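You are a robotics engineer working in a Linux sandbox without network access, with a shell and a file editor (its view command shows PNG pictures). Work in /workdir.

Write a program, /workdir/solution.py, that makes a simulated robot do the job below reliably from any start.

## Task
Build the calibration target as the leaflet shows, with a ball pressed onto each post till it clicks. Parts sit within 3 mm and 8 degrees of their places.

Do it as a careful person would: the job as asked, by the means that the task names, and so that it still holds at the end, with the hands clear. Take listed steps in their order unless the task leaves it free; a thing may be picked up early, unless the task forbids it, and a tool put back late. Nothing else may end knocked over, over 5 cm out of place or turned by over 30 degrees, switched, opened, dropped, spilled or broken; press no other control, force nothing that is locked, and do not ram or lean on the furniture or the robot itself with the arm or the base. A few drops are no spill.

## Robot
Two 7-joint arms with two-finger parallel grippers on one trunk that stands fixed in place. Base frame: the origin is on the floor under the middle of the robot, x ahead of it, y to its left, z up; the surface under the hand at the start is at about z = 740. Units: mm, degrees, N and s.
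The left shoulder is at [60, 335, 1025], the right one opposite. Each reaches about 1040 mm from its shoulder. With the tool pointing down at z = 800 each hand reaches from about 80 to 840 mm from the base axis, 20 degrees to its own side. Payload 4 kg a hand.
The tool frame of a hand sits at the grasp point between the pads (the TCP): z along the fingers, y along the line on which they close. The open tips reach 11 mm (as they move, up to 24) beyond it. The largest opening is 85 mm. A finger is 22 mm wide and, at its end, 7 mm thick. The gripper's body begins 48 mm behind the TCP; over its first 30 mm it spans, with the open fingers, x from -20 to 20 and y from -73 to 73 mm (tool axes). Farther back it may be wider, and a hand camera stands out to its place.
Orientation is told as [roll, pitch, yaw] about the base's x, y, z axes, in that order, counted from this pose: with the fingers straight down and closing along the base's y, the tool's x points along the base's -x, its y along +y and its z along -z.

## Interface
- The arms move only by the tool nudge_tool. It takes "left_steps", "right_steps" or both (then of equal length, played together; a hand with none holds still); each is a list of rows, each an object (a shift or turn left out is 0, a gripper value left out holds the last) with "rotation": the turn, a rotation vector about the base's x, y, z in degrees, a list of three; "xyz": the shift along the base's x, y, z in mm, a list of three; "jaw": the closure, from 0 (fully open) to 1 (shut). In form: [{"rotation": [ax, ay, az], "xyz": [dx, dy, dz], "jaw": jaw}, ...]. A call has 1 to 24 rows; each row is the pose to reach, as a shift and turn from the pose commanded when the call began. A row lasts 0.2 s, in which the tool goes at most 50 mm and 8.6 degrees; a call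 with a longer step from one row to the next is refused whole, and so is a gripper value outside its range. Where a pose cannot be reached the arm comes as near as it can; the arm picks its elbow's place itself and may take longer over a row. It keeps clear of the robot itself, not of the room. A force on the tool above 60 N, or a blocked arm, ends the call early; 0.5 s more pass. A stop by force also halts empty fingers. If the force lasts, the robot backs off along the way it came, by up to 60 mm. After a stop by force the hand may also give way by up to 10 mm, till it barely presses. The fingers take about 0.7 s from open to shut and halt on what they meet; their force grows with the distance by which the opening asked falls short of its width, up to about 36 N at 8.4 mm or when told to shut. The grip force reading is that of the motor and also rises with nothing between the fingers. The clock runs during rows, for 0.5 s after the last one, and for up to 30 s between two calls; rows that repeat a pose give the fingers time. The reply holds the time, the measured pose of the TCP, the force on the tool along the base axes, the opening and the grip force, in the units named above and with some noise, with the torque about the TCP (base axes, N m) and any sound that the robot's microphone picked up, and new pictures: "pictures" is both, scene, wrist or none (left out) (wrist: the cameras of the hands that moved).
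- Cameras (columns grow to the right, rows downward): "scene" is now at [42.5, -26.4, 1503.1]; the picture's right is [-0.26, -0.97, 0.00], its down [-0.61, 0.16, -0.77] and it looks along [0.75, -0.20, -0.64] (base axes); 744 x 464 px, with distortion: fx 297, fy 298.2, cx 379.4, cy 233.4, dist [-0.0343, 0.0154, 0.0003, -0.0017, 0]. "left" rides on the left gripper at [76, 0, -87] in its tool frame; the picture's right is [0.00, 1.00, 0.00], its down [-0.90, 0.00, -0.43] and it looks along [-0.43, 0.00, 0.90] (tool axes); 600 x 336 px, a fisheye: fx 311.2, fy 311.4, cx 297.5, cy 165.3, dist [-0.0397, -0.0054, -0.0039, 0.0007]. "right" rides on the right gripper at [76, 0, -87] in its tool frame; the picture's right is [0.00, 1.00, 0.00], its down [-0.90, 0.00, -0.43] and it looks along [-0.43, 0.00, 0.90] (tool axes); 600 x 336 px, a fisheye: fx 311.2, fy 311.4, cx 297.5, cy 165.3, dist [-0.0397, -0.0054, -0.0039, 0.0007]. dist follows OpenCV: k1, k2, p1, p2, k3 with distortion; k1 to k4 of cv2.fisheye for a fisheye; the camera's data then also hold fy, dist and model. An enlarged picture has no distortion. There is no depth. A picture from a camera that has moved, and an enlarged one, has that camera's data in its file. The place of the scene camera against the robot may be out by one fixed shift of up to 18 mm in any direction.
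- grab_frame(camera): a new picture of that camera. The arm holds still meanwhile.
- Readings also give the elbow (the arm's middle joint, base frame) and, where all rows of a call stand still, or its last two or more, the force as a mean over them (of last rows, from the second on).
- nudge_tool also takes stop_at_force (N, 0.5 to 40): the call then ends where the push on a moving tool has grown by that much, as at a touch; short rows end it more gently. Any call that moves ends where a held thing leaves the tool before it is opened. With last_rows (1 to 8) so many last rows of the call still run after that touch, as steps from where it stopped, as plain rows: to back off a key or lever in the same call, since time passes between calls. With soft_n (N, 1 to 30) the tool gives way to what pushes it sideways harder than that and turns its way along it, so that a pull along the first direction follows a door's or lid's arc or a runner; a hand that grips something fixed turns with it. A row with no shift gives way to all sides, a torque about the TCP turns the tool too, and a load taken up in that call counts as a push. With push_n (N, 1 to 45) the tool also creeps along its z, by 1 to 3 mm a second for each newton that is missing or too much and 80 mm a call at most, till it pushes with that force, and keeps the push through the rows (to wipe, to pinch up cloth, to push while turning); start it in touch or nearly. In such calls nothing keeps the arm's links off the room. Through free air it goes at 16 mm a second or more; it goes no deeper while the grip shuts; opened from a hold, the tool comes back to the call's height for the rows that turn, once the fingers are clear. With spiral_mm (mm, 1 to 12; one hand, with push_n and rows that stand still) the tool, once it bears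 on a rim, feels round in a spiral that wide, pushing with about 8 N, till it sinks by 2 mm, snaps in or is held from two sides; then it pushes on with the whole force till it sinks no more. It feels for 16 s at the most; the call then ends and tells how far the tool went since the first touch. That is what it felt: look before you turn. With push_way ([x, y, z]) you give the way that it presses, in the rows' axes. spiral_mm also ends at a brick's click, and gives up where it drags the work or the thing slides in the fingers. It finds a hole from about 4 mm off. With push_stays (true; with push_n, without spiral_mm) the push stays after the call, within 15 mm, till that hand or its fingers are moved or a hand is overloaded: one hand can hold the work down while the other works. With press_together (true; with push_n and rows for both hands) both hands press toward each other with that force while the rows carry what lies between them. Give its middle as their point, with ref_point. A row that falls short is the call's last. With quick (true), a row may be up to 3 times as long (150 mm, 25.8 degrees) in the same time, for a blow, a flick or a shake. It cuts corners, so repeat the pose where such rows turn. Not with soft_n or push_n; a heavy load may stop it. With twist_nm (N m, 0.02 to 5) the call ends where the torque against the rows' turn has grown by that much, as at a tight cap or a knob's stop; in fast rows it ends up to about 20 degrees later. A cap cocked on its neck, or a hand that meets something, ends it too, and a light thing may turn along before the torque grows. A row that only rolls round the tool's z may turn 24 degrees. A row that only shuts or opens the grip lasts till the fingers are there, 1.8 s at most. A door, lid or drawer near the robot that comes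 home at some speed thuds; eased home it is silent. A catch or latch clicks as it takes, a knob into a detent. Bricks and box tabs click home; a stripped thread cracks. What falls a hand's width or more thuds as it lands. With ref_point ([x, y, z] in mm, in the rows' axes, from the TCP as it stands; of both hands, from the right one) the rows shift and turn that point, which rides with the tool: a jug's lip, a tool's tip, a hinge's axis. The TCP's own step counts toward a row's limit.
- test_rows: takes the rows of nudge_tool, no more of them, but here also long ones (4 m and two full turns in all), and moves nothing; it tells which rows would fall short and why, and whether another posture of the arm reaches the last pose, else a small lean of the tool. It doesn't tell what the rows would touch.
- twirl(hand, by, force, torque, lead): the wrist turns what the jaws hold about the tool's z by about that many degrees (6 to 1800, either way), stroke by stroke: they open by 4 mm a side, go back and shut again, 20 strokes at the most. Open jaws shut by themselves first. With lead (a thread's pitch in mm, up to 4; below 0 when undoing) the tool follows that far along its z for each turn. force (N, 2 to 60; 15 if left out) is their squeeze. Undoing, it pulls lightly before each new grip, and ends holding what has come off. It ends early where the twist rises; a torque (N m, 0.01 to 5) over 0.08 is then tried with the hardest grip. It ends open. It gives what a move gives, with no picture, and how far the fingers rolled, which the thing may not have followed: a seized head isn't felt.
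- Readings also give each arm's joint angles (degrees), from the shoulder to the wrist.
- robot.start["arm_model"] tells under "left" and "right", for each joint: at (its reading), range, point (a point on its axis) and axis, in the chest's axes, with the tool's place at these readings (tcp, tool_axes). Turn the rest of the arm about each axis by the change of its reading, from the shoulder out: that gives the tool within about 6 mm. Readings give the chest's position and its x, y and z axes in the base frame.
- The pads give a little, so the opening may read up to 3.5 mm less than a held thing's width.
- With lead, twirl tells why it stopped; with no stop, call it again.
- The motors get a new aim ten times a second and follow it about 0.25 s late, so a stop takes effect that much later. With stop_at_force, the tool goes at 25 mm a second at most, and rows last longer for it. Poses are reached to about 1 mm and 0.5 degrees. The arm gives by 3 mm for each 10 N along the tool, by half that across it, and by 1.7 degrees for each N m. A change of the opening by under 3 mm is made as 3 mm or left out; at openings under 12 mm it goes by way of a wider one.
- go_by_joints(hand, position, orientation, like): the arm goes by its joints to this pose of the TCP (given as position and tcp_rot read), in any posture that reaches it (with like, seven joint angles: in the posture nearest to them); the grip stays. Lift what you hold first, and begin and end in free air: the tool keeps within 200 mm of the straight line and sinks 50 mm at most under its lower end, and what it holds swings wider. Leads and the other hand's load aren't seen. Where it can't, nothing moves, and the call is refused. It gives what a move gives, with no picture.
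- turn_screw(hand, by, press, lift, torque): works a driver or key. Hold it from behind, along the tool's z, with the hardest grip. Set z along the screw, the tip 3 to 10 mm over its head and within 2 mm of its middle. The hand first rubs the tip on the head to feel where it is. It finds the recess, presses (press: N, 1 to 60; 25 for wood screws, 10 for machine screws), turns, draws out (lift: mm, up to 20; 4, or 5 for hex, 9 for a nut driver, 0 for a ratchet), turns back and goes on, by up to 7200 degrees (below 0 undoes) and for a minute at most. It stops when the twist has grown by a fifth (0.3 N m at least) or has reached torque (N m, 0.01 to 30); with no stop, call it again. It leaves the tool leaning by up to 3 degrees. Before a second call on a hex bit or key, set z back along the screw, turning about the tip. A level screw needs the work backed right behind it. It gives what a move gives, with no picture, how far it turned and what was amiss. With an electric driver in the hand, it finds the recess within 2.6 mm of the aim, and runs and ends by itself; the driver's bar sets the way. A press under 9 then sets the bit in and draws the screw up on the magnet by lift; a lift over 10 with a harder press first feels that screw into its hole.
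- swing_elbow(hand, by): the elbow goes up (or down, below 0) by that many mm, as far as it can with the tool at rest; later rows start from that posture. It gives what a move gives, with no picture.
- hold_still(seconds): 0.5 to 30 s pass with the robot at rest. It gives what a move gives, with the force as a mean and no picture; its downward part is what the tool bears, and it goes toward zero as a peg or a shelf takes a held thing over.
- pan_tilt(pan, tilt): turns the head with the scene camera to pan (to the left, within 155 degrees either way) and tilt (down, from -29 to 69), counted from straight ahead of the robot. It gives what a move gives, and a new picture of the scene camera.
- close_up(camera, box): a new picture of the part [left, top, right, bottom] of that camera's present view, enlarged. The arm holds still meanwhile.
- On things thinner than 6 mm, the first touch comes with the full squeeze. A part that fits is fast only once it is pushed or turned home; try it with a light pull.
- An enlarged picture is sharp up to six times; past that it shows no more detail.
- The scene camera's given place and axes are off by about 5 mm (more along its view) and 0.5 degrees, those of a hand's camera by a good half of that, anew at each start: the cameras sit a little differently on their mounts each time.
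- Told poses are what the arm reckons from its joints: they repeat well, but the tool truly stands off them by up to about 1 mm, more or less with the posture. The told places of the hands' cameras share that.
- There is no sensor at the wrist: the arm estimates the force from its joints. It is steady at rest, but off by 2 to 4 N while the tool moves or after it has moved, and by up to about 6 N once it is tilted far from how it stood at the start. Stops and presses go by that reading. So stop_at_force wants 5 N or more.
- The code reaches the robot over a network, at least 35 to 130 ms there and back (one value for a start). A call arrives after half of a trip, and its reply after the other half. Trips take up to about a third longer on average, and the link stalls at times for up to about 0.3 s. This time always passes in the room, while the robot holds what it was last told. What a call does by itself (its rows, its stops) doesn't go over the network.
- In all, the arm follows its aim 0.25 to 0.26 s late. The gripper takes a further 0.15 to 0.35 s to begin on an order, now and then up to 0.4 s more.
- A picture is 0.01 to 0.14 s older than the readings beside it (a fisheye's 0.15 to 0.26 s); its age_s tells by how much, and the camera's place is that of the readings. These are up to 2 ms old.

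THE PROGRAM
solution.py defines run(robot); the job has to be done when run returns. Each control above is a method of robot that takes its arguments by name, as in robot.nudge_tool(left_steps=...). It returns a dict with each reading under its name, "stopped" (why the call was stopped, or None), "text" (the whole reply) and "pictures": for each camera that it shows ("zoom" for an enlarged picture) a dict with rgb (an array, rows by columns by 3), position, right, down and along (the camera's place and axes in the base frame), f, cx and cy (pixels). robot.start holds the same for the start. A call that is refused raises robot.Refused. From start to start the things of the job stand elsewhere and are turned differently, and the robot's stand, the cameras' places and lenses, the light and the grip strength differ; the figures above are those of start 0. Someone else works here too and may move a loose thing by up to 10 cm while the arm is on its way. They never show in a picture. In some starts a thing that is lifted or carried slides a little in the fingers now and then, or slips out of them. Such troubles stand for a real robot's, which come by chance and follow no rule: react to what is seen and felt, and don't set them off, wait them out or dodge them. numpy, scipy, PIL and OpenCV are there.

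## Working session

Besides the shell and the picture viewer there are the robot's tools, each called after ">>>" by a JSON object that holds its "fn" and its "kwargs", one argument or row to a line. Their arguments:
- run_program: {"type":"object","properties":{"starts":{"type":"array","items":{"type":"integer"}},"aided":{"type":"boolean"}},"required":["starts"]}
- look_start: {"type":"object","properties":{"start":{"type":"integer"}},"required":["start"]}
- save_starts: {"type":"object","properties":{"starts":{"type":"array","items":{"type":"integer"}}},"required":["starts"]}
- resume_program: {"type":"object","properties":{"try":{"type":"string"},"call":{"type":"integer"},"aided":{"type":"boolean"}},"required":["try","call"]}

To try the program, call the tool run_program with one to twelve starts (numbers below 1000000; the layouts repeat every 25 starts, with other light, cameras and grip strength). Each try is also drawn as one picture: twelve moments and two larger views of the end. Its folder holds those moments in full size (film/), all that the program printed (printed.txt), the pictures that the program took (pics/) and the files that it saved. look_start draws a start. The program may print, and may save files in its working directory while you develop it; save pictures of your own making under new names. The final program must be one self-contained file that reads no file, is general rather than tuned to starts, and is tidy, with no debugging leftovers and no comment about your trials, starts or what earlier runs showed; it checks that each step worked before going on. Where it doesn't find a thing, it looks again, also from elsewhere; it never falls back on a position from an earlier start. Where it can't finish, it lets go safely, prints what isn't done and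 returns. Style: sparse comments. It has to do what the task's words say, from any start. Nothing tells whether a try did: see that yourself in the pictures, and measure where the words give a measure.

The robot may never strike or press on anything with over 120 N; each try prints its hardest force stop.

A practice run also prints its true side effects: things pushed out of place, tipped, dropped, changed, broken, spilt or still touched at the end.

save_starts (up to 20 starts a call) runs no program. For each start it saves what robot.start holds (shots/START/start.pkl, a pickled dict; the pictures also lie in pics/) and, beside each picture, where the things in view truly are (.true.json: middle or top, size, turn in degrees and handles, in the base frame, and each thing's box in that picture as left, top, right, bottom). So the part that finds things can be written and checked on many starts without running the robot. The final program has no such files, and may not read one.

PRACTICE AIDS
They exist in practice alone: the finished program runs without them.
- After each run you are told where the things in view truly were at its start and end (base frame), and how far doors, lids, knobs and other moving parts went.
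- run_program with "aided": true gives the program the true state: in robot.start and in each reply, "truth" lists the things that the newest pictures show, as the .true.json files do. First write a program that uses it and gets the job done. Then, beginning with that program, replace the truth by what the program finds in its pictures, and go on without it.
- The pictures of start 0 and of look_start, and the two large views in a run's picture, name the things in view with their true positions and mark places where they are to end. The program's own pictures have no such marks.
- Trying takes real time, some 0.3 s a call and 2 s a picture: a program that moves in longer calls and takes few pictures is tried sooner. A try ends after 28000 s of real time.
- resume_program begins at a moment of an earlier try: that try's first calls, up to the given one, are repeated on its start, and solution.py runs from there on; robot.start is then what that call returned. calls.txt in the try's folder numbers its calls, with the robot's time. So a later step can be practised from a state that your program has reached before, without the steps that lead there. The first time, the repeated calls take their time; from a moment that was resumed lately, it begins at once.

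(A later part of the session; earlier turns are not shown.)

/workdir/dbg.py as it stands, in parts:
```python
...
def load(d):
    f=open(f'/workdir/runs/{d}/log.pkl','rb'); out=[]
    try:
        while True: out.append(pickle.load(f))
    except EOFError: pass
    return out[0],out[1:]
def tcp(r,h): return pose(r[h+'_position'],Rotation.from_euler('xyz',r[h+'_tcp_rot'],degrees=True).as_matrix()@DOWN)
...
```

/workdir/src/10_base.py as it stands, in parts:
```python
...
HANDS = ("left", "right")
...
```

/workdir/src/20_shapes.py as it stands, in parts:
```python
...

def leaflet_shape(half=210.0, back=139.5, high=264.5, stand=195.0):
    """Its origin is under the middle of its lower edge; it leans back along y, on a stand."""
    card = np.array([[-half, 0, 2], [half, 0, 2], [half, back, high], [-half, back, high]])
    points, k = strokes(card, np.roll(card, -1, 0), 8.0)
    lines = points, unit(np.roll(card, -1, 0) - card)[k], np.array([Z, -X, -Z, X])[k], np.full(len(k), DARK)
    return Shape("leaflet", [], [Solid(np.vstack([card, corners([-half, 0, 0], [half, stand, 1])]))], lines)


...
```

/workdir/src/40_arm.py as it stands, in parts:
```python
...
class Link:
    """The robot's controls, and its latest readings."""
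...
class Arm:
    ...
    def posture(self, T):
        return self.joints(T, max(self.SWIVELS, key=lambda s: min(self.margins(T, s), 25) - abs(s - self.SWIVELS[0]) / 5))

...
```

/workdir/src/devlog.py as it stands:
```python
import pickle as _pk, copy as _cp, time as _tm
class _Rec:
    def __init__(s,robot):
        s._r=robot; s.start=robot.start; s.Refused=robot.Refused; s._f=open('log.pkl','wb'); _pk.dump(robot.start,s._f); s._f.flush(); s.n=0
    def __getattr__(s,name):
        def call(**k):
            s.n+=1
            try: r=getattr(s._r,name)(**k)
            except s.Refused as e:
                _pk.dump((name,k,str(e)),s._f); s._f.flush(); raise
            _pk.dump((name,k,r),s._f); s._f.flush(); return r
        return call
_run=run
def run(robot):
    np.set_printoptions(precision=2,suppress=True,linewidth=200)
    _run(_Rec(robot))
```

```bash
cd /workdir && python3 - <<'EOF'
exec(open('/workdir/dbg.py').read())
st,calls=load('010_start7')
for n,(name,k,r) in enumerate(calls,1):
    if 'snap' in r['text']: print(n,{a:b for a,b in r.items() if not a.startswith(('left','right','chest','head','text','pictures','truth'))})
class R: pass
r0=R(); r0.start=st; link=Link(r0); arms={h:Arm(link,h) for h in HANDS}
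for n,(name,k,r) in enumerate(calls,1):
    if name=='hold_still' and n%4==0:
        for h in HANDS:
            T=tcp(r,h)
            if abs(T[1,3])<500: print(n,h,np.round(r[h+'_joint angles']),np.round(arms[h].posture(T)[0]),r[h+'_elbow'],arms[h].posture(T)[1].round())
EOF
sed -i 's/back=139.5, high=264.5, stand=195.0/back=145.0, high=266.5, stand=192.0/' src/20_shapes.py
```

```text
159 {'stopped': None, 'time': 220.7, 'heard': 'snap'}
185 {'stopped': None, 'time': 257.4, 'heard': 'snap'}
212 {'stopped': None, 'time': 298.9, 'heard': 'snap'}
237 {'stopped': None, 'time': 334.0, 'heard': 'snap'}
12 right [ -1.  38. -22. 107.  22.  39. -83.] [ -6.  40. -31. 107.  31.  42. -91.] [319.0, -339.0, 1356.0] 1347.0
36 left [16. 40. -3. 83. -1. 35.  8.] [  1.  43. -29.  83.  29.  38. -16.] [321.9, 263.0, 1347.0] 1333.0
56 left [ 47.  60.  10.  55.   5.  45. -34.] [ 35.  62. -23.  53.  42.  52. -52.] [313.1, 66.8, 1235.0] 1223.0
60 left [ 46.  57.  10.  51.   4.  52. -33.] [ 35.  59. -23.  50.  39.  57. -49.] [306.8, 77.0, 1252.9] 1241.0
72 left [ 31.  57.  -2.  36.   1.  87. -19.] [ 27.  59. -22.  34.  19.  89. -26.] [365.0, 150.7, 1253.0] 1243.0
76 left [ 32.  61.  -1.  47.   1.  72. -21.] [ 25.  63. -22.  46.  21.  74. -30.] [375.1, 143.0, 1231.0] 1219.0
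88 left [ -8.  40. -16.  83.   2.  46.  35.] [-15.  41. -30.  84.  15.  47.  25.] [324.0, 370.9, 1350.0] 1341.0
104 left [ 47.  62.   4.  53.   6.  53. -37.] [ 38.  64. -22.  51.  34.  58. -50.] [314.0, 60.9, 1224.9] 1211.0
116 left [12. 43. -1. 86.  1. 51. -5.] [ -2.  46. -28.  85.  25.  55. -24.] [344.0, 273.0, 1329.9] 1315.0
132 left [ 22.  62. -36.  62.  35.  66. 121.] [ 27.  59. -23.  62.  23.  64. 127.] [405.1, 197.1, 1225.9] 1243.0
136 left [ 22.  58. -37.  60.  33.  71. 122.] [ 27.  55. -24.  60.  21.  69. 128.] [393.1, 204.1, 1250.1] 1265.0
144 right [ -7.  54. -26.  73.  24.  59. -67.] [ -6.  53. -25.  72.  23.  59. -67.] [393.0, -377.1, 1277.0] 1278.0
160 right [  2.  69. -67.  75.  64.  75. 113.] [ 17.  53. -25.  76.  25.  56. 135.] [452.0, -328.8, 1178.0] 1277.0
164 right [  1.  65. -69.  73.  60.  79. 116.] [ 17.  49. -26.  73.  22.  62. 137.] [440.0, -329.8, 1206.0] 1298.0
184 right [ -5.  62. -44.  60.  27.  79. -58.] [  2.  57. -24.  60.   9.  77. -49.] [427.1, -371.8, 1226.1] 1254.0
204 right [  8.  62. -45.  44.  24.  83. -93.] [ 14.  58. -23.  43.   4.  82. -85.] [428.9, -288.0, 1224.0] 1246.0
208 right [  7.  64. -44.  48.  24.  78. -94.] [ 14.  60. -23.  47.   5.  77. -85.] [435.0, -288.0, 1211.9] 1235.0
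220 right [-24.  66. -62.  46.  54.  88.  61.] [-14.  57. -23.  47.  20.  79.  74.] [406.1, -493.0, 1200.0] 1254.0
236 right [  1.  59. -42.  56.  36.  75. -79.] [  8.  55. -24.  56.  20.  72. -71.] [419.0, -328.1, 1245.0] 1266.0
```

```bash
cd /workdir && ls -la . src && cat mk.sh && wc -l src/*
```

```text
.:
total 138372
drwxr-xr-x  7 agent agent      4096 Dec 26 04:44 .
drwxr-xr-x 22 root  root       4096 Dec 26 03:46 ..
-rw-r--r--  1 agent agent 141546900 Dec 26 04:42 V.pkl
-rw-r--r--  1 agent agent      1366 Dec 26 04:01 an1.py
-rw-r--r--  1 agent agent       652 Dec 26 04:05 an2.py
-rw-r--r--  1 agent agent      1518 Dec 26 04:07 an3.py
-rw-r--r--  1 agent agent       362 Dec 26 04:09 an4.py
-rw-r--r--  1 agent agent      1209 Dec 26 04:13 an5.py
-rw-r--r--  1 agent agent      1688 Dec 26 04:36 an6.py
-rw-r--r--  1 agent agent      1993 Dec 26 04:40 an7.py
-rw-r--r--  1 agent agent      1270 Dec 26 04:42 an8.py
-rw-r--r--  1 agent agent      1692 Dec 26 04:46 an9.py
-rw-r--r--  1 agent agent       839 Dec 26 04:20 c.py
-rw-r--r--  1 agent agent      2827 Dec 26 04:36 dbg.py
-rwxr-xr-x  1 agent agent       253 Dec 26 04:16 mk.sh
-rw-r--r--  1 agent agent       496 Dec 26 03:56 mont.py
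drwxr-xr-x  2 agent agent      4096 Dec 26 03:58 pics
drwxr-xr-x 19 agent agent      4096 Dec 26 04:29 runs
drwxr-xr-x 27 agent agent      4096 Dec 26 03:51 shots
-rw-r--r--  1 agent agent     46451 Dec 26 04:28 solution.py
drwxr-xr-x  2 agent agent      4096 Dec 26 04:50 src
drwxr-xr-x  3 agent agent      4096 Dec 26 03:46 start0
-rw-r--r--  1 agent agent       597 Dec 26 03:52 summ.py
-rw-r--r--  1 agent agent      1246 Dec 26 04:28 t1.py

src:
total 100
drwxr-xr-x 2 agent agent  4096 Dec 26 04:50 .
drwxr-xr-x 7 agent agent  4096 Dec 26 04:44 ..
-rw-r--r-- 1 agent agent  2619 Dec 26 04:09 10_base.py
-rw-r--r-- 1 agent agent  9389 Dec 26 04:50 20_shapes.py
-rw-r--r-- 1 agent agent 10969 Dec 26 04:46 30_vision.py
-rw-r--r-- 1 agent agent 10816 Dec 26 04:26 40_arm.py
-rw-r--r-- 1 agent agent  8498 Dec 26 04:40 50_plan.py
-rw-r--r-- 1 agent agent 12926 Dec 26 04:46 60_survey.py
-rw-r--r-- 1 agent agent   638 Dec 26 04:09 devlog.py
-rw-r--r-- 1 agent agent  1430 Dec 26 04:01 e1.py
-rw-r--r-- 1 agent agent  1352 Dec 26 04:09 e2.py
-rw-r--r-- 1 agent agent  3577 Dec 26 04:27 e3.py
-rw-r--r-- 1 agent agent  2598 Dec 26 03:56 x0.py
-rw-r--r-- 1 agent agent  1555 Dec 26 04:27 xlib.py
#!/bin/bash
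cd /workdir
if [ "$1" = final ]; then cat src/[1-8]*.py > solution.py; else f=""; for a in "$@"; do f="$f src/$a.py"; done; cat src/[1-8]*.py $f src/devlog.py > solution.py; fi
python3 -c "import runpy;runpy.run_path('solution.py')" && date
  102 src/10_base.py
  178 src/20_shapes.py
  219 src/30_vision.py
  230 src/40_arm.py
  182 src/50_plan.py
  247 src/60_survey.py
   16 src/devlog.py
   22 src/e1.py
   23 src/e2.py
   50 src/e3.py
   44 src/x0.py
   25 src/xlib.py
 1338 total
```

```bash
cd /workdir && cat src/10_base.py src/20_shapes.py
```

```text
"""Builds the calibration target: tile, four posts, then a ball pressed onto each post."""
import functools

import cv2
import numpy as np
from scipy import ndimage
from scipy.spatial import ConvexHull
from scipy.spatial.transform import Rotation

# ---------------------------------------------------------------- geometry

X, Y, Z = np.eye(3)
DOWN = np.diag([-1.0, 1.0, -1.0])
HANDS = ("left", "right")


class Trouble(Exception):
    """A step did not work."""


def unit(v):
    return v / (np.linalg.norm(v, axis=-1, keepdims=True) + 1e-12)


def turn(vector):
    return Rotation.from_rotvec(np.array(vector, float), degrees=True).as_matrix()


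def turn_of(R):
    return Rotation.from_matrix(R).as_rotvec(degrees=True)


def angle(a, b):
    return np.degrees(np.arccos(np.clip(np.sum(unit(a) * unit(b), -1), -1, 1)))


def swing(a, b):
    """The shortest rotation that takes direction a to b."""
    axis = np.cross(a, b)
    return turn(unit(axis if np.linalg.norm(axis) > 1e-9 else np.cross(a, [0.6, 0.8, 0])) * angle(a, b))


def wrap(degrees, period=360.0):
    return (degrees + period / 2) % period - period / 2


def pose(p=(0, 0, 0), R=None):
    p, R = np.asarray(p, float), np.eye(3) if R is None else R
    T = np.zeros(np.broadcast_shapes(p.shape[:-1], R.shape[:-2]) + (4, 4))
    T[..., :3, :3], T[..., :3, 3], T[..., 3, 3] = R, p, 1
    return T


def inv(T):
    return np.linalg.inv(T)


def place(T, points):
    return np.asarray(points) @ np.swapaxes(T[..., :3, :3], -1, -2) + (T[..., None, :3, 3] if T.ndim > 2 else T[:3, 3])


def shifted(T, d):
    return pose(T[..., :3, 3] + d, T[..., :3, :3])


def heading(T):
    return np.degrees(np.arctan2(T[1, 0], T[0, 0]))


def tilt(T):
    return angle(T[..., :3, 2], Z)


def ngon(n, inradius, first=0.0):
    a = np.radians(first + 360.0 * np.arange(n) / n)
    return inradius / np.cos(np.pi / n) * np.c_[np.cos(a), np.sin(a)]


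def disc(radius, n=24):
    return ngon(n, radius * (1 + np.cos(np.pi / n)) / 2)


def rectangle(length, width):
    return np.array([[1, 1], [-1, 1], [-1, -1], [1, -1]]) * [length / 2, width / 2]


def grown(outline, by):
    """A convex, anticlockwise outline with its sides moved outward."""
    along = unit(np.roll(outline, -1, 0) - outline)
    a = np.c_[along[:, 1], -along[:, 0]]
    b = np.roll(a, 1, 0)
    return outline + by * (a + b) / (1 + np.sum(a * b, 1))[:, None]


def at_height(outline, z):
    return np.c_[outline, np.full(len(outline), z)]


def corners(low, high):
    return np.array([[x, y, z] for x in (low[0], high[0]) for y in (low[1], high[1]) for z in (low[2], high[2])], float)


# ---------------------------------------------------------------- shapes of the things

TABLE, WOOD = 740.0, np.array([156.0, 135, 104])
PLATE_SIZE, PLATE_HEIGHT = (176.0, 120.0), 22.0
SOCKET_DEPTH, POCKET_DEPTH = 12.0, 6.0
FOOT_HEIGHT, SHAFT_RADIUS, PIN_RADIUS, PIN_LENGTH = 15.0, 7.0, 3.0, 8.0
TILE_OUTLINE = np.array([[22.0, 22], [-22, 22], [-22, -10], [-10, -22], [22, -22]])
TILE_HEIGHT, SQUARE = 18.0, 9.0
BLACK_SQUARES = SQUARE * (np.array([[1, 3], [3, 3], [0, 2], [2, 2], [1, 1], [3, 1], [2, 0]]) - 1.5)
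BALL_RADIUS, BALL_FLAT, BALL_HOLE = 14.0, 12.0, 3.2
BOARD_SIZE, BOARD_HEIGHT = 220.0, 9.0
RIM = 1.0
BOARDS = ("post board", "ball board")
# Length, outline of the foot, its symmetry in degrees and the socket's place on the plate.
POSTS = {
    "blue": (90.0, disc(10.0), 15.0, (62.0, 36.0)),
    "green": (74.0, ngon(3, 7.0), 120.0, (-62.0, 36.0)),
    "yellow": (58.0, ngon(6, 9.24), 60.0, (62.0, -36.0)),
    "red": (42.0, ngon(4, 8.0, 45), 90.0, (-62.0, -36.0)),
}


def strokes(starts, ends, spacing):
    """Points along line segments, with the index of their segment."""
    counts = np.maximum(1, np.round(np.linalg.norm(ends - starts, axis=1) / spacing)).astype(int)
    index = np.repeat(np.arange(len(starts)), counts)
    share = np.concatenate([(np.arange(n) + 0.5) / n for n in counts])
    return starts[index] + share[:, None] * (ends - starts)[index], index


class Solid:
    """A convex body."""

    def __init__(self, points, spacing=None):
        hull = ConvexHull(points)
        self.points, self.middle = points, points.mean(0)
        self.planes = np.unique(hull.equations.round(6), axis=0)
        if spacing:
            normal = hull.equations[:, :3]
            rows = [(*np.delete(hull.simplices[i], k), i, j) for i, near in enumerate(hull.neighbors)
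                    for k, j in enumerate(near) if i < j and normal[i] @ normal[j] < 0.9999]
            a, b, i, j = np.array(rows).T
            self.samples, k = strokes(points[a], points[b], spacing)
            self.along = unit(points[b] - points[a])[k]
            self.faces = np.stack([normal[i][k], normal[j][k]])

    def crossed(self, eye, points):
        """Where the rays from eye (0) through the points (1) enter the body; inf if they miss."""
        slope = (points - eye) @ self.planes[:, :3].T
        t = -(self.planes[:, :3] @ eye + self.planes[:, 3]) / np.where(np.abs(slope) < 1e-9, 1e-9, slope)
        enter = np.where(slope < -1e-9, t, 0).max(1)
        return np.where(enter < np.where(slope < -1e-9, np.inf, t).min(1), enter, np.inf)


def prism(outline, low, high, spacing=None, bevel_low=0.0, bevel_high=0.0):
    rings = [at_height(outline, low + bevel_low), at_height(outline, high - bevel_high)]
    rings += [at_height(grown(outline, -b), z) for b, z in ((bevel_low, low), (bevel_high, high)) if b]
    return Solid(np.vstack(rings), spacing)


# Kinds of edge: any step in colour, the outline of a coloured body, the first step beyond a plain face, dark to light.
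PLAIN, COLOURED, FACE, DARK = range(4)


def drawn(outline, z, spacing, kind, hole=False):
    """Edge samples round a level outline: points, tangents, ways outward and kinds."""
    ring = at_height(outline, z)
    points, k = strokes(ring, np.roll(ring, -1, 0), spacing)
    along = unit(np.roll(ring, -1, 0) - ring)[k]
    return points, along, np.cross(along, Z) * (-1 if hole else 1), np.full(len(points), kind)


def joined(parts):
    return tuple(np.concatenate(column) for column in zip(*parts))


class Shape:
    """A thing made of convex solids, with lines on its top face."""

    def __init__(self, name, solids, cover, lines=None, coloured=0, middle=None):
        self.name, self.solids, self.cover, self.lines, self.coloured = name, solids, cover, lines, coloured
        self.points = np.vstack([s.points for s in cover])
        self.body = np.vstack([s.points for s in solids or cover])
        self.middle = (self.points.min(0) + self.points.max(0)) / 2 if middle is None else middle

    def edges(self, eye):
        found = [self.lines] if self.lines and eye[2] > self.lines[0][0, 2] else []
        for n, solid in enumerate(self.solids):
            facing = np.sum(solid.faces * (eye - solid.samples), -1) > 0
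            outline = facing[0] != facing[1]
            keep = outline | (facing.all(0) & (np.sum(solid.faces[0] * solid.faces[1], -1) < 0.8))
            points, along, outline = solid.samples[keep], solid.along[keep], outline[keep]
            seen = np.ones(len(points), bool)
            for m, other in enumerate(self.solids):
                if m != n:
                    t = other.crossed(eye, points)
                    seen &= t > 1 - 1e-4
                    outline &= np.isinf(t) | (m >= self.coloured)
            kind = np.where(outline & (n < self.coloured), COLOURED, PLAIN)
            found.append((points[seen], along[seen], unit(points - solid.middle)[seen], kind[seen]))
        return joined(found)


class BallShape(Shape):
    """Its origin is the sphere's centre; the flat and the hole face along -z."""

    def __init__(self):
        levels = np.linspace(-BALL_FLAT, BALL_RADIUS - 0.3, 7)
        skin = np.vstack([at_height(ngon(10, np.sqrt(BALL_RADIUS ** 2 - z * z)), z) for z in levels])
        super().__init__("ball", [], [Solid(skin)], middle=np.zeros(3))

    def edges(self, eye):
        radius = BALL_RADIUS - 0.04
        near = radius / np.linalg.norm(eye)
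        out = unit(at_height(disc(1, 90), 0)) @ swing(Z, eye).T
        points = radius * (near * unit(eye) + np.sqrt(1 - near ** 2) * out)
        keep = points[:, 2] > -BALL_FLAT
        return points[keep], np.cross(out, unit(eye))[keep], out[keep], np.full(keep.sum(), PLAIN)


def post_shape(name):
    length, foot = POSTS[name][:2]
    top = length - PIN_LENGTH
    solids = [prism(foot, 0, FOOT_HEIGHT, 0.8, bevel_low=0.7),
              prism(disc(SHAFT_RADIUS), FOOT_HEIGHT, top, 1.5, bevel_high=1.0),
              prism(disc(PIN_RADIUS, 16), top, length, 1.0, bevel_high=1.0)]
    cover = [prism(grown(foot if len(foot) < 8 else ngon(10, 10.0), 0.4), 0, FOOT_HEIGHT + 0.4),
             prism(ngon(10, SHAFT_RADIUS + 0.3), FOOT_HEIGHT, top + 0.4), prism(ngon(8, PIN_RADIUS + 0.3), top, length + 0.4)]
    return Shape(name, solids, cover, coloured=2, middle=Z * length / 2)


def tile_shape():
    squares = [drawn(rectangle(SQUARE, SQUARE) + c, TILE_HEIGHT, 2.25, DARK) for c in BLACK_SQUARES]
    return Shape("tile", [prism(TILE_OUTLINE, 0, TILE_HEIGHT, 3.0)],
                 [prism(grown(TILE_OUTLINE, 0.4), 0, TILE_HEIGHT + 0.4)], joined(squares))


def plate_shape():
    """Its origin is the middle of its top face."""
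    lines = [drawn(grown(rectangle(*PLATE_SIZE), -0.8), 0, 4.0, FACE), drawn(grown(TILE_OUTLINE, RIM), 0, 2.5, FACE, True)]
    lines += [drawn(grown(foot, RIM) + socket, 0, 1.5, FACE, True) for _, foot, _, socket in POSTS.values()]
    return Shape("plate", [], [prism(rectangle(*PLATE_SIZE), -PLATE_HEIGHT, 0)], joined(lines))


def board_shape(name, radii, height, spots):
    """A board with a label, and with rings or pegs on it."""
    slab = prism(rectangle(BOARD_SIZE, BOARD_SIZE), 0, BOARD_HEIGHT, 8.0)
    lines = [drawn(rectangle(92, 10) - [0, 101], BOARD_HEIGHT, 5.0, DARK, True)]
    lines += [drawn(disc(r, 16) + spot, BOARD_HEIGHT + height, 7.0, PLAIN) for r, spot in zip(radii, spots) if r > 5]
    bumps = [prism(ngon(12, r) + spot, 0, BOARD_HEIGHT + height) for r, spot in zip(radii, spots)]
    return Shape(name, [slab], [slab] + bumps, joined(lines))


def leaflet_shape(half=210.0, back=145.0, high=266.5, stand=192.0):
    """Its origin is under the middle of its lower edge; it leans back along y, on a stand."""
    card = np.array([[-half, 0, 2], [half, 0, 2], [half, back, high], [-half, back, high]])
    points, k = strokes(card, np.roll(card, -1, 0), 8.0)
    lines = points, unit(np.roll(card, -1, 0) - card)[k], np.array([Z, -X, -Z, X])[k], np.full(len(k), DARK)
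    return Shape("leaflet", [], [Solid(np.vstack([card, corners([-half, 0, 0], [half, stand, 1])]))], lines)


def pads_shape(half=42.5, tip=11.5, rounding=6.0, rubber=1.3, length=37.5, side=11.0):
    """The edges of the open finger pads that the hand's camera sees, in the tool's frame turned upward."""
    heel, straight = tip - length, tip - rounding - 1
    x, z = np.array([side, tip]) + rounding * (unit(np.array([87.0 + tip, 76 - side])) - 1)
    edges = [([-side, half, heel + 1], [-side, half, straight], -Y), ([-4, half, tip], [4, half, tip], -Y),
             ([x, half + 0.7, z], [x, half + 7, z], Z), ([side, half + rubber, heel + 1], [side, half + rubber, straight], Y),
             ([side, half + 2, heel], [side, half + 7, heel], Z), ([-side, half + 0.3, heel], [-side, half + 3, heel], -Z)]
    a, b, out = (np.vstack([np.array(column) * [1, s, 1] @ DOWN for s in (1, -1)]) for column in zip(*edges))
    points, k = strokes(a, b, 0.6)
    return Shape("pads", [], [Solid(points)], (points, unit(b - a)[k], out[k], np.full(len(points), DARK)))


SHAPES = {s.name: s for s in [plate_shape(), tile_shape(), BallShape(), pads_shape(), *map(post_shape, POSTS),
                              board_shape("post board", (15.5, 19, 16.5, 16), 8.0, rectangle(100, 95) + [0, 2.5]),
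                              board_shape("ball board", (3, 3, 3, 3), 6.0, rectangle(60, 95) + [-40, 2.5]), leaflet_shape()]}
```

```bash
cd /workdir && cat src/30_vision.py
```

```text
# ---------------------------------------------------------------- fitting shapes to pictures

def spread(image, radius):
    return cv2.dilate(image, cv2.getStructuringElement(cv2.MORPH_ELLIPSE, (2 * int(round(radius)) + 1,) * 2))


def colour_share(name, rgb):
    """How surely, from 0 to 1, these colours are those of that post."""
    r, g, b = np.moveaxis(np.log(np.maximum(rgb, 0) + 8), -1, 0)
    if name == "red":
        excess = (r - np.maximum(g, b) - 0.55) / 0.3
    elif name == "green":
        excess = (g - np.maximum(r, b) - 0.15) / 0.25
    elif name == "blue":
        excess = np.minimum((b - r - 0.45) / 0.3, (b - g - 0.15) / 0.2)
    else:
        excess = np.minimum((g - b - 0.85) / 0.35, np.minimum(0.75 - (r - g), r - g + 0.15) / 0.15)
    return np.clip(excess, 0, 1)


class View:
    """A picture without distortion, the camera's pose and the solids that may hide things in it."""

    def __init__(self, picture, T):
        self.rgb = cv2.GaussianBlur(picture["rgb"].astype(np.float32), (0, 0), 0.7)
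        self.f, self.centre = picture["f"], np.array([picture["cx"], picture["cy"]]) - 0.5
        self.T, self.screens, self.memory = T, [], {}

    @property
    def eye(self):
        return self.T[:3, 3]

    def project(self, points):
        q = (points - self.eye) @ self.T[:3, :3]
        return q[..., :2] / np.maximum(q[..., 2:], 1e-3) * self.f + self.centre

    def scale(self, point):
        """Pixels to the millimetre there."""
        return self.f / max((point - self.eye) @ self.T[:3, 2], 1.0)

    def rays(self, pixels):
        flat = (np.asarray(pixels, float) - self.centre) / self.f
        return unit(np.concatenate([flat, np.ones_like(flat[..., :1])], -1) @ self.T[:3, :3].T)

    def on_level(self, pixels, z):
        rays = self.rays(pixels)
        return self.eye + rays * (z - self.eye[2]) / np.minimum(rays[..., 2:], -1e-3)

    def inside(self, pixels, margin=2):
        return np.all((pixels > margin) & (pixels < np.array(self.rgb.shape[1::-1]) - 1 - margin), -1)

    def sample(self, pixels, image=None):
        return cv2.remap(self.rgb if image is None else image, pixels.astype(np.float32), None,
                         cv2.INTER_LINEAR, borderMode=cv2.BORDER_REPLICATE)

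    def edginess(self, shrink):
        """For six directions, how clearly the shrunken picture has an edge across it."""
        if shrink not in self.memory:
            image = cv2.resize(self.rgb, None, fx=shrink, fy=shrink, interpolation=cv2.INTER_AREA)
            slope = np.stack(np.gradient(image, axis=(1, 0)), -1) / (np.linalg.norm(image, axis=-1) + 40)[..., None, None]
            size = [np.linalg.norm(slope @ np.float32([np.cos(a), np.sin(a)]), axis=-1) for a in np.arange(6) * np.pi / 6]
            clear = [np.maximum(size[k] - size[k - 3], 0) for k in range(6)]
            self.memory[shrink] = [cv2.GaussianBlur(cv2.dilate(c / (c + 0.03), np.ones((3, 3))), (0, 0), 1.0) for c in clear]
        return self.memory[shrink]

    def hidden(self, points):
        hidden = np.zeros(len(points), bool)
        for solid, T in self.screens:
            back = inv(T)
            hidden |= solid.crossed(place(back, self.eye), place(back, points)) < 1
        return hidden

    def silhouette(self, solids, T, mask=None):
        mask = np.zeros(self.rgb.shape[:2], np.uint8) if mask is None else mask
        for solid in solids:
            pixels = np.clip(self.project(place(T, solid.points)), -2e4, 2e4)
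            cv2.fillConvexPoly(mask, cv2.convexHull(np.round(pixels * 8).astype(np.int32)), 1, shift=3)
        return mask


class Marks:
    """The steps in colour that lie across a shape's edges, within reach (mm) of where a pose puts them."""

    def __init__(self, view, shape, T, reach):
        points, along, out, kind = shape.edges(place(inv(T), view.eye))
        world = place(T, points)
        keep = view.inside(view.project(world), 3) & ~view.hidden(world)
        self.view, self.points, self.kind = view, points[keep], kind[keep]
        self.scale = view.scale(place(T, shape.middle))
        self.count = len(self.points)
        if not self.count:
            return
        self.pixels = view.project(world[keep])
        step = view.project(place(T, self.points + 0.1 * along[keep])) - self.pixels
        self.weight = np.clip(np.linalg.norm(step, axis=1) / (0.1 * self.scale), 0.2, 1)
        tangent = unit(step)
        outward = view.project(place(T, self.points + 0.1 * out[keep])) - self.pixels
        self.normal = tangent[:, ::-1] * [1, -1]
        self.normal *= np.where(np.sum(self.normal * outward, 1) < 0, -1, 1)[:, None]
        self.offsets, self.strength = self.search(shape, tangent, int(np.ceil(max(reach * self.scale, 2.5))))

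    def search(self, shape, tangent, span):
        pad = int(max(4, 1.2 * self.scale))
        steps = np.arange(-span - pad - 2, span + pad + 3)
        line = self.pixels[:, None] + steps[None, :, None] * self.normal[:, None]
        lanes = [self.view.sample(line + k * tangent[:, None]) for k in (-1.5, 0, 1.5)]
        profile = sum(lanes) / 3
        slope = np.gradient(profile, axis=1)
        size = np.linalg.norm(slope, axis=-1)
        contrast = size / (np.linalg.norm(profile, axis=-1) + 40)
        askew = np.linalg.norm(lanes[2] - lanes[0], axis=-1) / (3 * size + 1e-6)
        strength = contrast ** 2 / (contrast ** 2 + 0.012 ** 2) / (1 + (askew / 0.45) ** 4)
        kind = self.kind[:, None]
        if shape.coloured:
            share = colour_share(shape.name, profile)
            within, beyond = np.max([np.roll(share, k, 1) for k in (3, pad)], 0), np.roll(share, -3, 1)
            strength *= np.where(kind == COLOURED, (0.5 + 0.5 * within) * (1 - 0.6 * beyond), 1)
        before = np.max([np.roll(contrast, k, 1) for k in range(3, pad + 1)], 0)
        strength *= np.where(kind == FACE, 1 - 0.8 * before ** 2 / (before ** 2 + 0.018 ** 2), 1)
        strength *= np.where(kind == DARK, np.clip(slope.sum(-1) / (size + 1e-6), 0, 1) * np.clip(contrast / 0.08, 0, 1), 1)
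        left, right = np.roll(size, 1, 1), np.roll(size, -1, 1)
        strength *= (size >= left) & (size > right) & (np.abs(steps) <= span)
        exact = steps + np.clip((right - left) / (2 * np.maximum(2 * size - left - right, 1e-6)), -0.5, 0.5)
        best = np.argsort(-strength * np.exp(-0.3 * (steps / span) ** 2), 1)[:, :4]
        return np.take_along_axis(exact, best, 1), np.take_along_axis(strength, best, 1)

    def match(self, T, width):
        """For each edge point: how far (mm) the likeliest step lies, and how much that counts."""
        moved = np.sum((self.view.project(place(T, self.points)) - self.pixels) * self.normal, 1)
        miss = (self.offsets - moved[:, None]) / self.scale
        vote = self.strength / (1 + (miss / max(width, 0.8 / self.scale)) ** 2) ** 2
        best = vote.argmax(1)[:, None]
        return np.take_along_axis(miss, best, 1)[:, 0], np.take_along_axis(vote, best, 1)[:, 0]

    def slopes(self, T, pivot):
        """How the edge points move across their edges for a shift (mm) and a turn about pivot (degrees)."""
        world = place(T, self.points)
        q = (world - self.view.eye) @ self.view.T[:3, :3]
        across = np.c_[self.normal, -np.sum(self.normal * q[:, :2], 1) / q[:, 2]] * self.view.f / q[:, 2:] / self.scale
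        across = across @ self.view.T[:3, :3].T
        return np.c_[across, np.radians(np.cross(world - pivot, across))]


def fit(views, shape, T, slack, reaches=(4.0, 2.0, 1.0, 0.5), axes=None, pivot=None):
    """Moves a shape onto its edges in the views. Gives its pose, the share of edge found and the number of edge points.

    slack tells how far it may shift along (mm) and turn about (degrees) the axes.
    """
    start, pivot = T, shape.middle if pivot is None else pivot
    both = np.kron(np.eye(2), np.eye(3) if axes is None else axes)
    prior = both @ np.diag(1 / np.square(slack)) @ both.T
    for reach in reaches:
        marks = [m for m in (Marks(view, shape, T, reach) for view in views) if m.count]
        for width in (0.7, 0.55, 0.4, 0.3, 0.3):
            centre = place(T, pivot)
            gone = np.r_[centre - place(start, pivot), turn_of(T[:3, :3] @ start[:3, :3].T)]
            H, g = prior.copy(), -prior @ gone
            for m in marks:
                miss, vote = m.match(T, width * reach)
                J = m.slopes(T, centre)
                weight = vote * m.weight * np.where(m.kind == PLAIN, 0.4, 1) / (0.3 + 0.5 / m.scale) ** 2
                H += J.T @ (J * weight[:, None])
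                g += J.T @ (weight * miss)
            step = np.linalg.solve(H, g)
            T = pose(centre + step[:3], turn(step[3:])) @ shifted(T, -centre)
    return (T, *agreement(views, shape, T))


def votes(view, shape, T, radius, count):
    """The likeliest shifts of a shape across the line of sight by up to radius (mm), as pairs of a score and a pose."""
    marks = Marks(view, shape, T, 0.5)
    if not marks.count:
        return [(0.0, T)]
    shrink = min(1.0, round(1.3 / marks.scale, 2))
    span = int(radius * marks.scale * shrink) + 1
    total = np.zeros((2 * span + 1, 2 * span + 1), np.float32)
    sector = np.round(np.arctan2(marks.normal[:, 1], marks.normal[:, 0]) * 6 / np.pi).astype(int) % 6
    for k in np.unique(sector):
        response = np.pad(view.edginess(shrink)[k], span + 1)
        for u, v in np.round(marks.pixels[sector == k] * shrink).astype(int):
            total += response[v + 1:v + 2 * span + 2, u + 1:u + 2 * span + 2]
    return [(total[v, u] / marks.count, shifted(T, view.T[:3, :2] @ [u - span, v - span] / (shrink * marks.scale)))
            for u, v in peaks(total, 2, count)]


def peaks(image, radius, count):
    """The pixels of the highest peaks."""
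    found = np.argwhere((image == spread(image, radius)) & (image > image.min()))
    return found[np.argsort(-image[tuple(found.T)])[:count], ::-1]


def slides(view, shape, T, radius, count=3):
    return [T for _, T in votes(view, shape, T, radius, count)] or [T]


def lowered(view, shape, T, z):
    """The pose moved along the line of sight till its origin is at that height."""
    ray = place(T, shape.middle) - view.eye
    return shifted(T, ray * (z - T[2, 3]) / ray[2])


def level_slides(view, shape, T, radius, count=3):
    return [lowered(view, shape, moved, T[2, 3]) for moved in slides(view, shape, T, radius, count)]


def best_fit(views, shape, starts, slack, **options):
    return max((fit(views, shape, T, slack, **options) for T in starts), key=lambda found: found[1])


def agreement(views, shape, T):
    found = total = count = 0
    for m in (Marks(view, shape, T, 0.8) for view in views):
        if m.count:
            weight = m.weight * np.where(m.kind == PLAIN, 0.4, 1)
            found += weight @ m.match(T, max(0.45, 1.3 / m.scale))[1]
            total, count = total + weight.sum(), count + m.count
    return found / max(total, 1e-6), count
```

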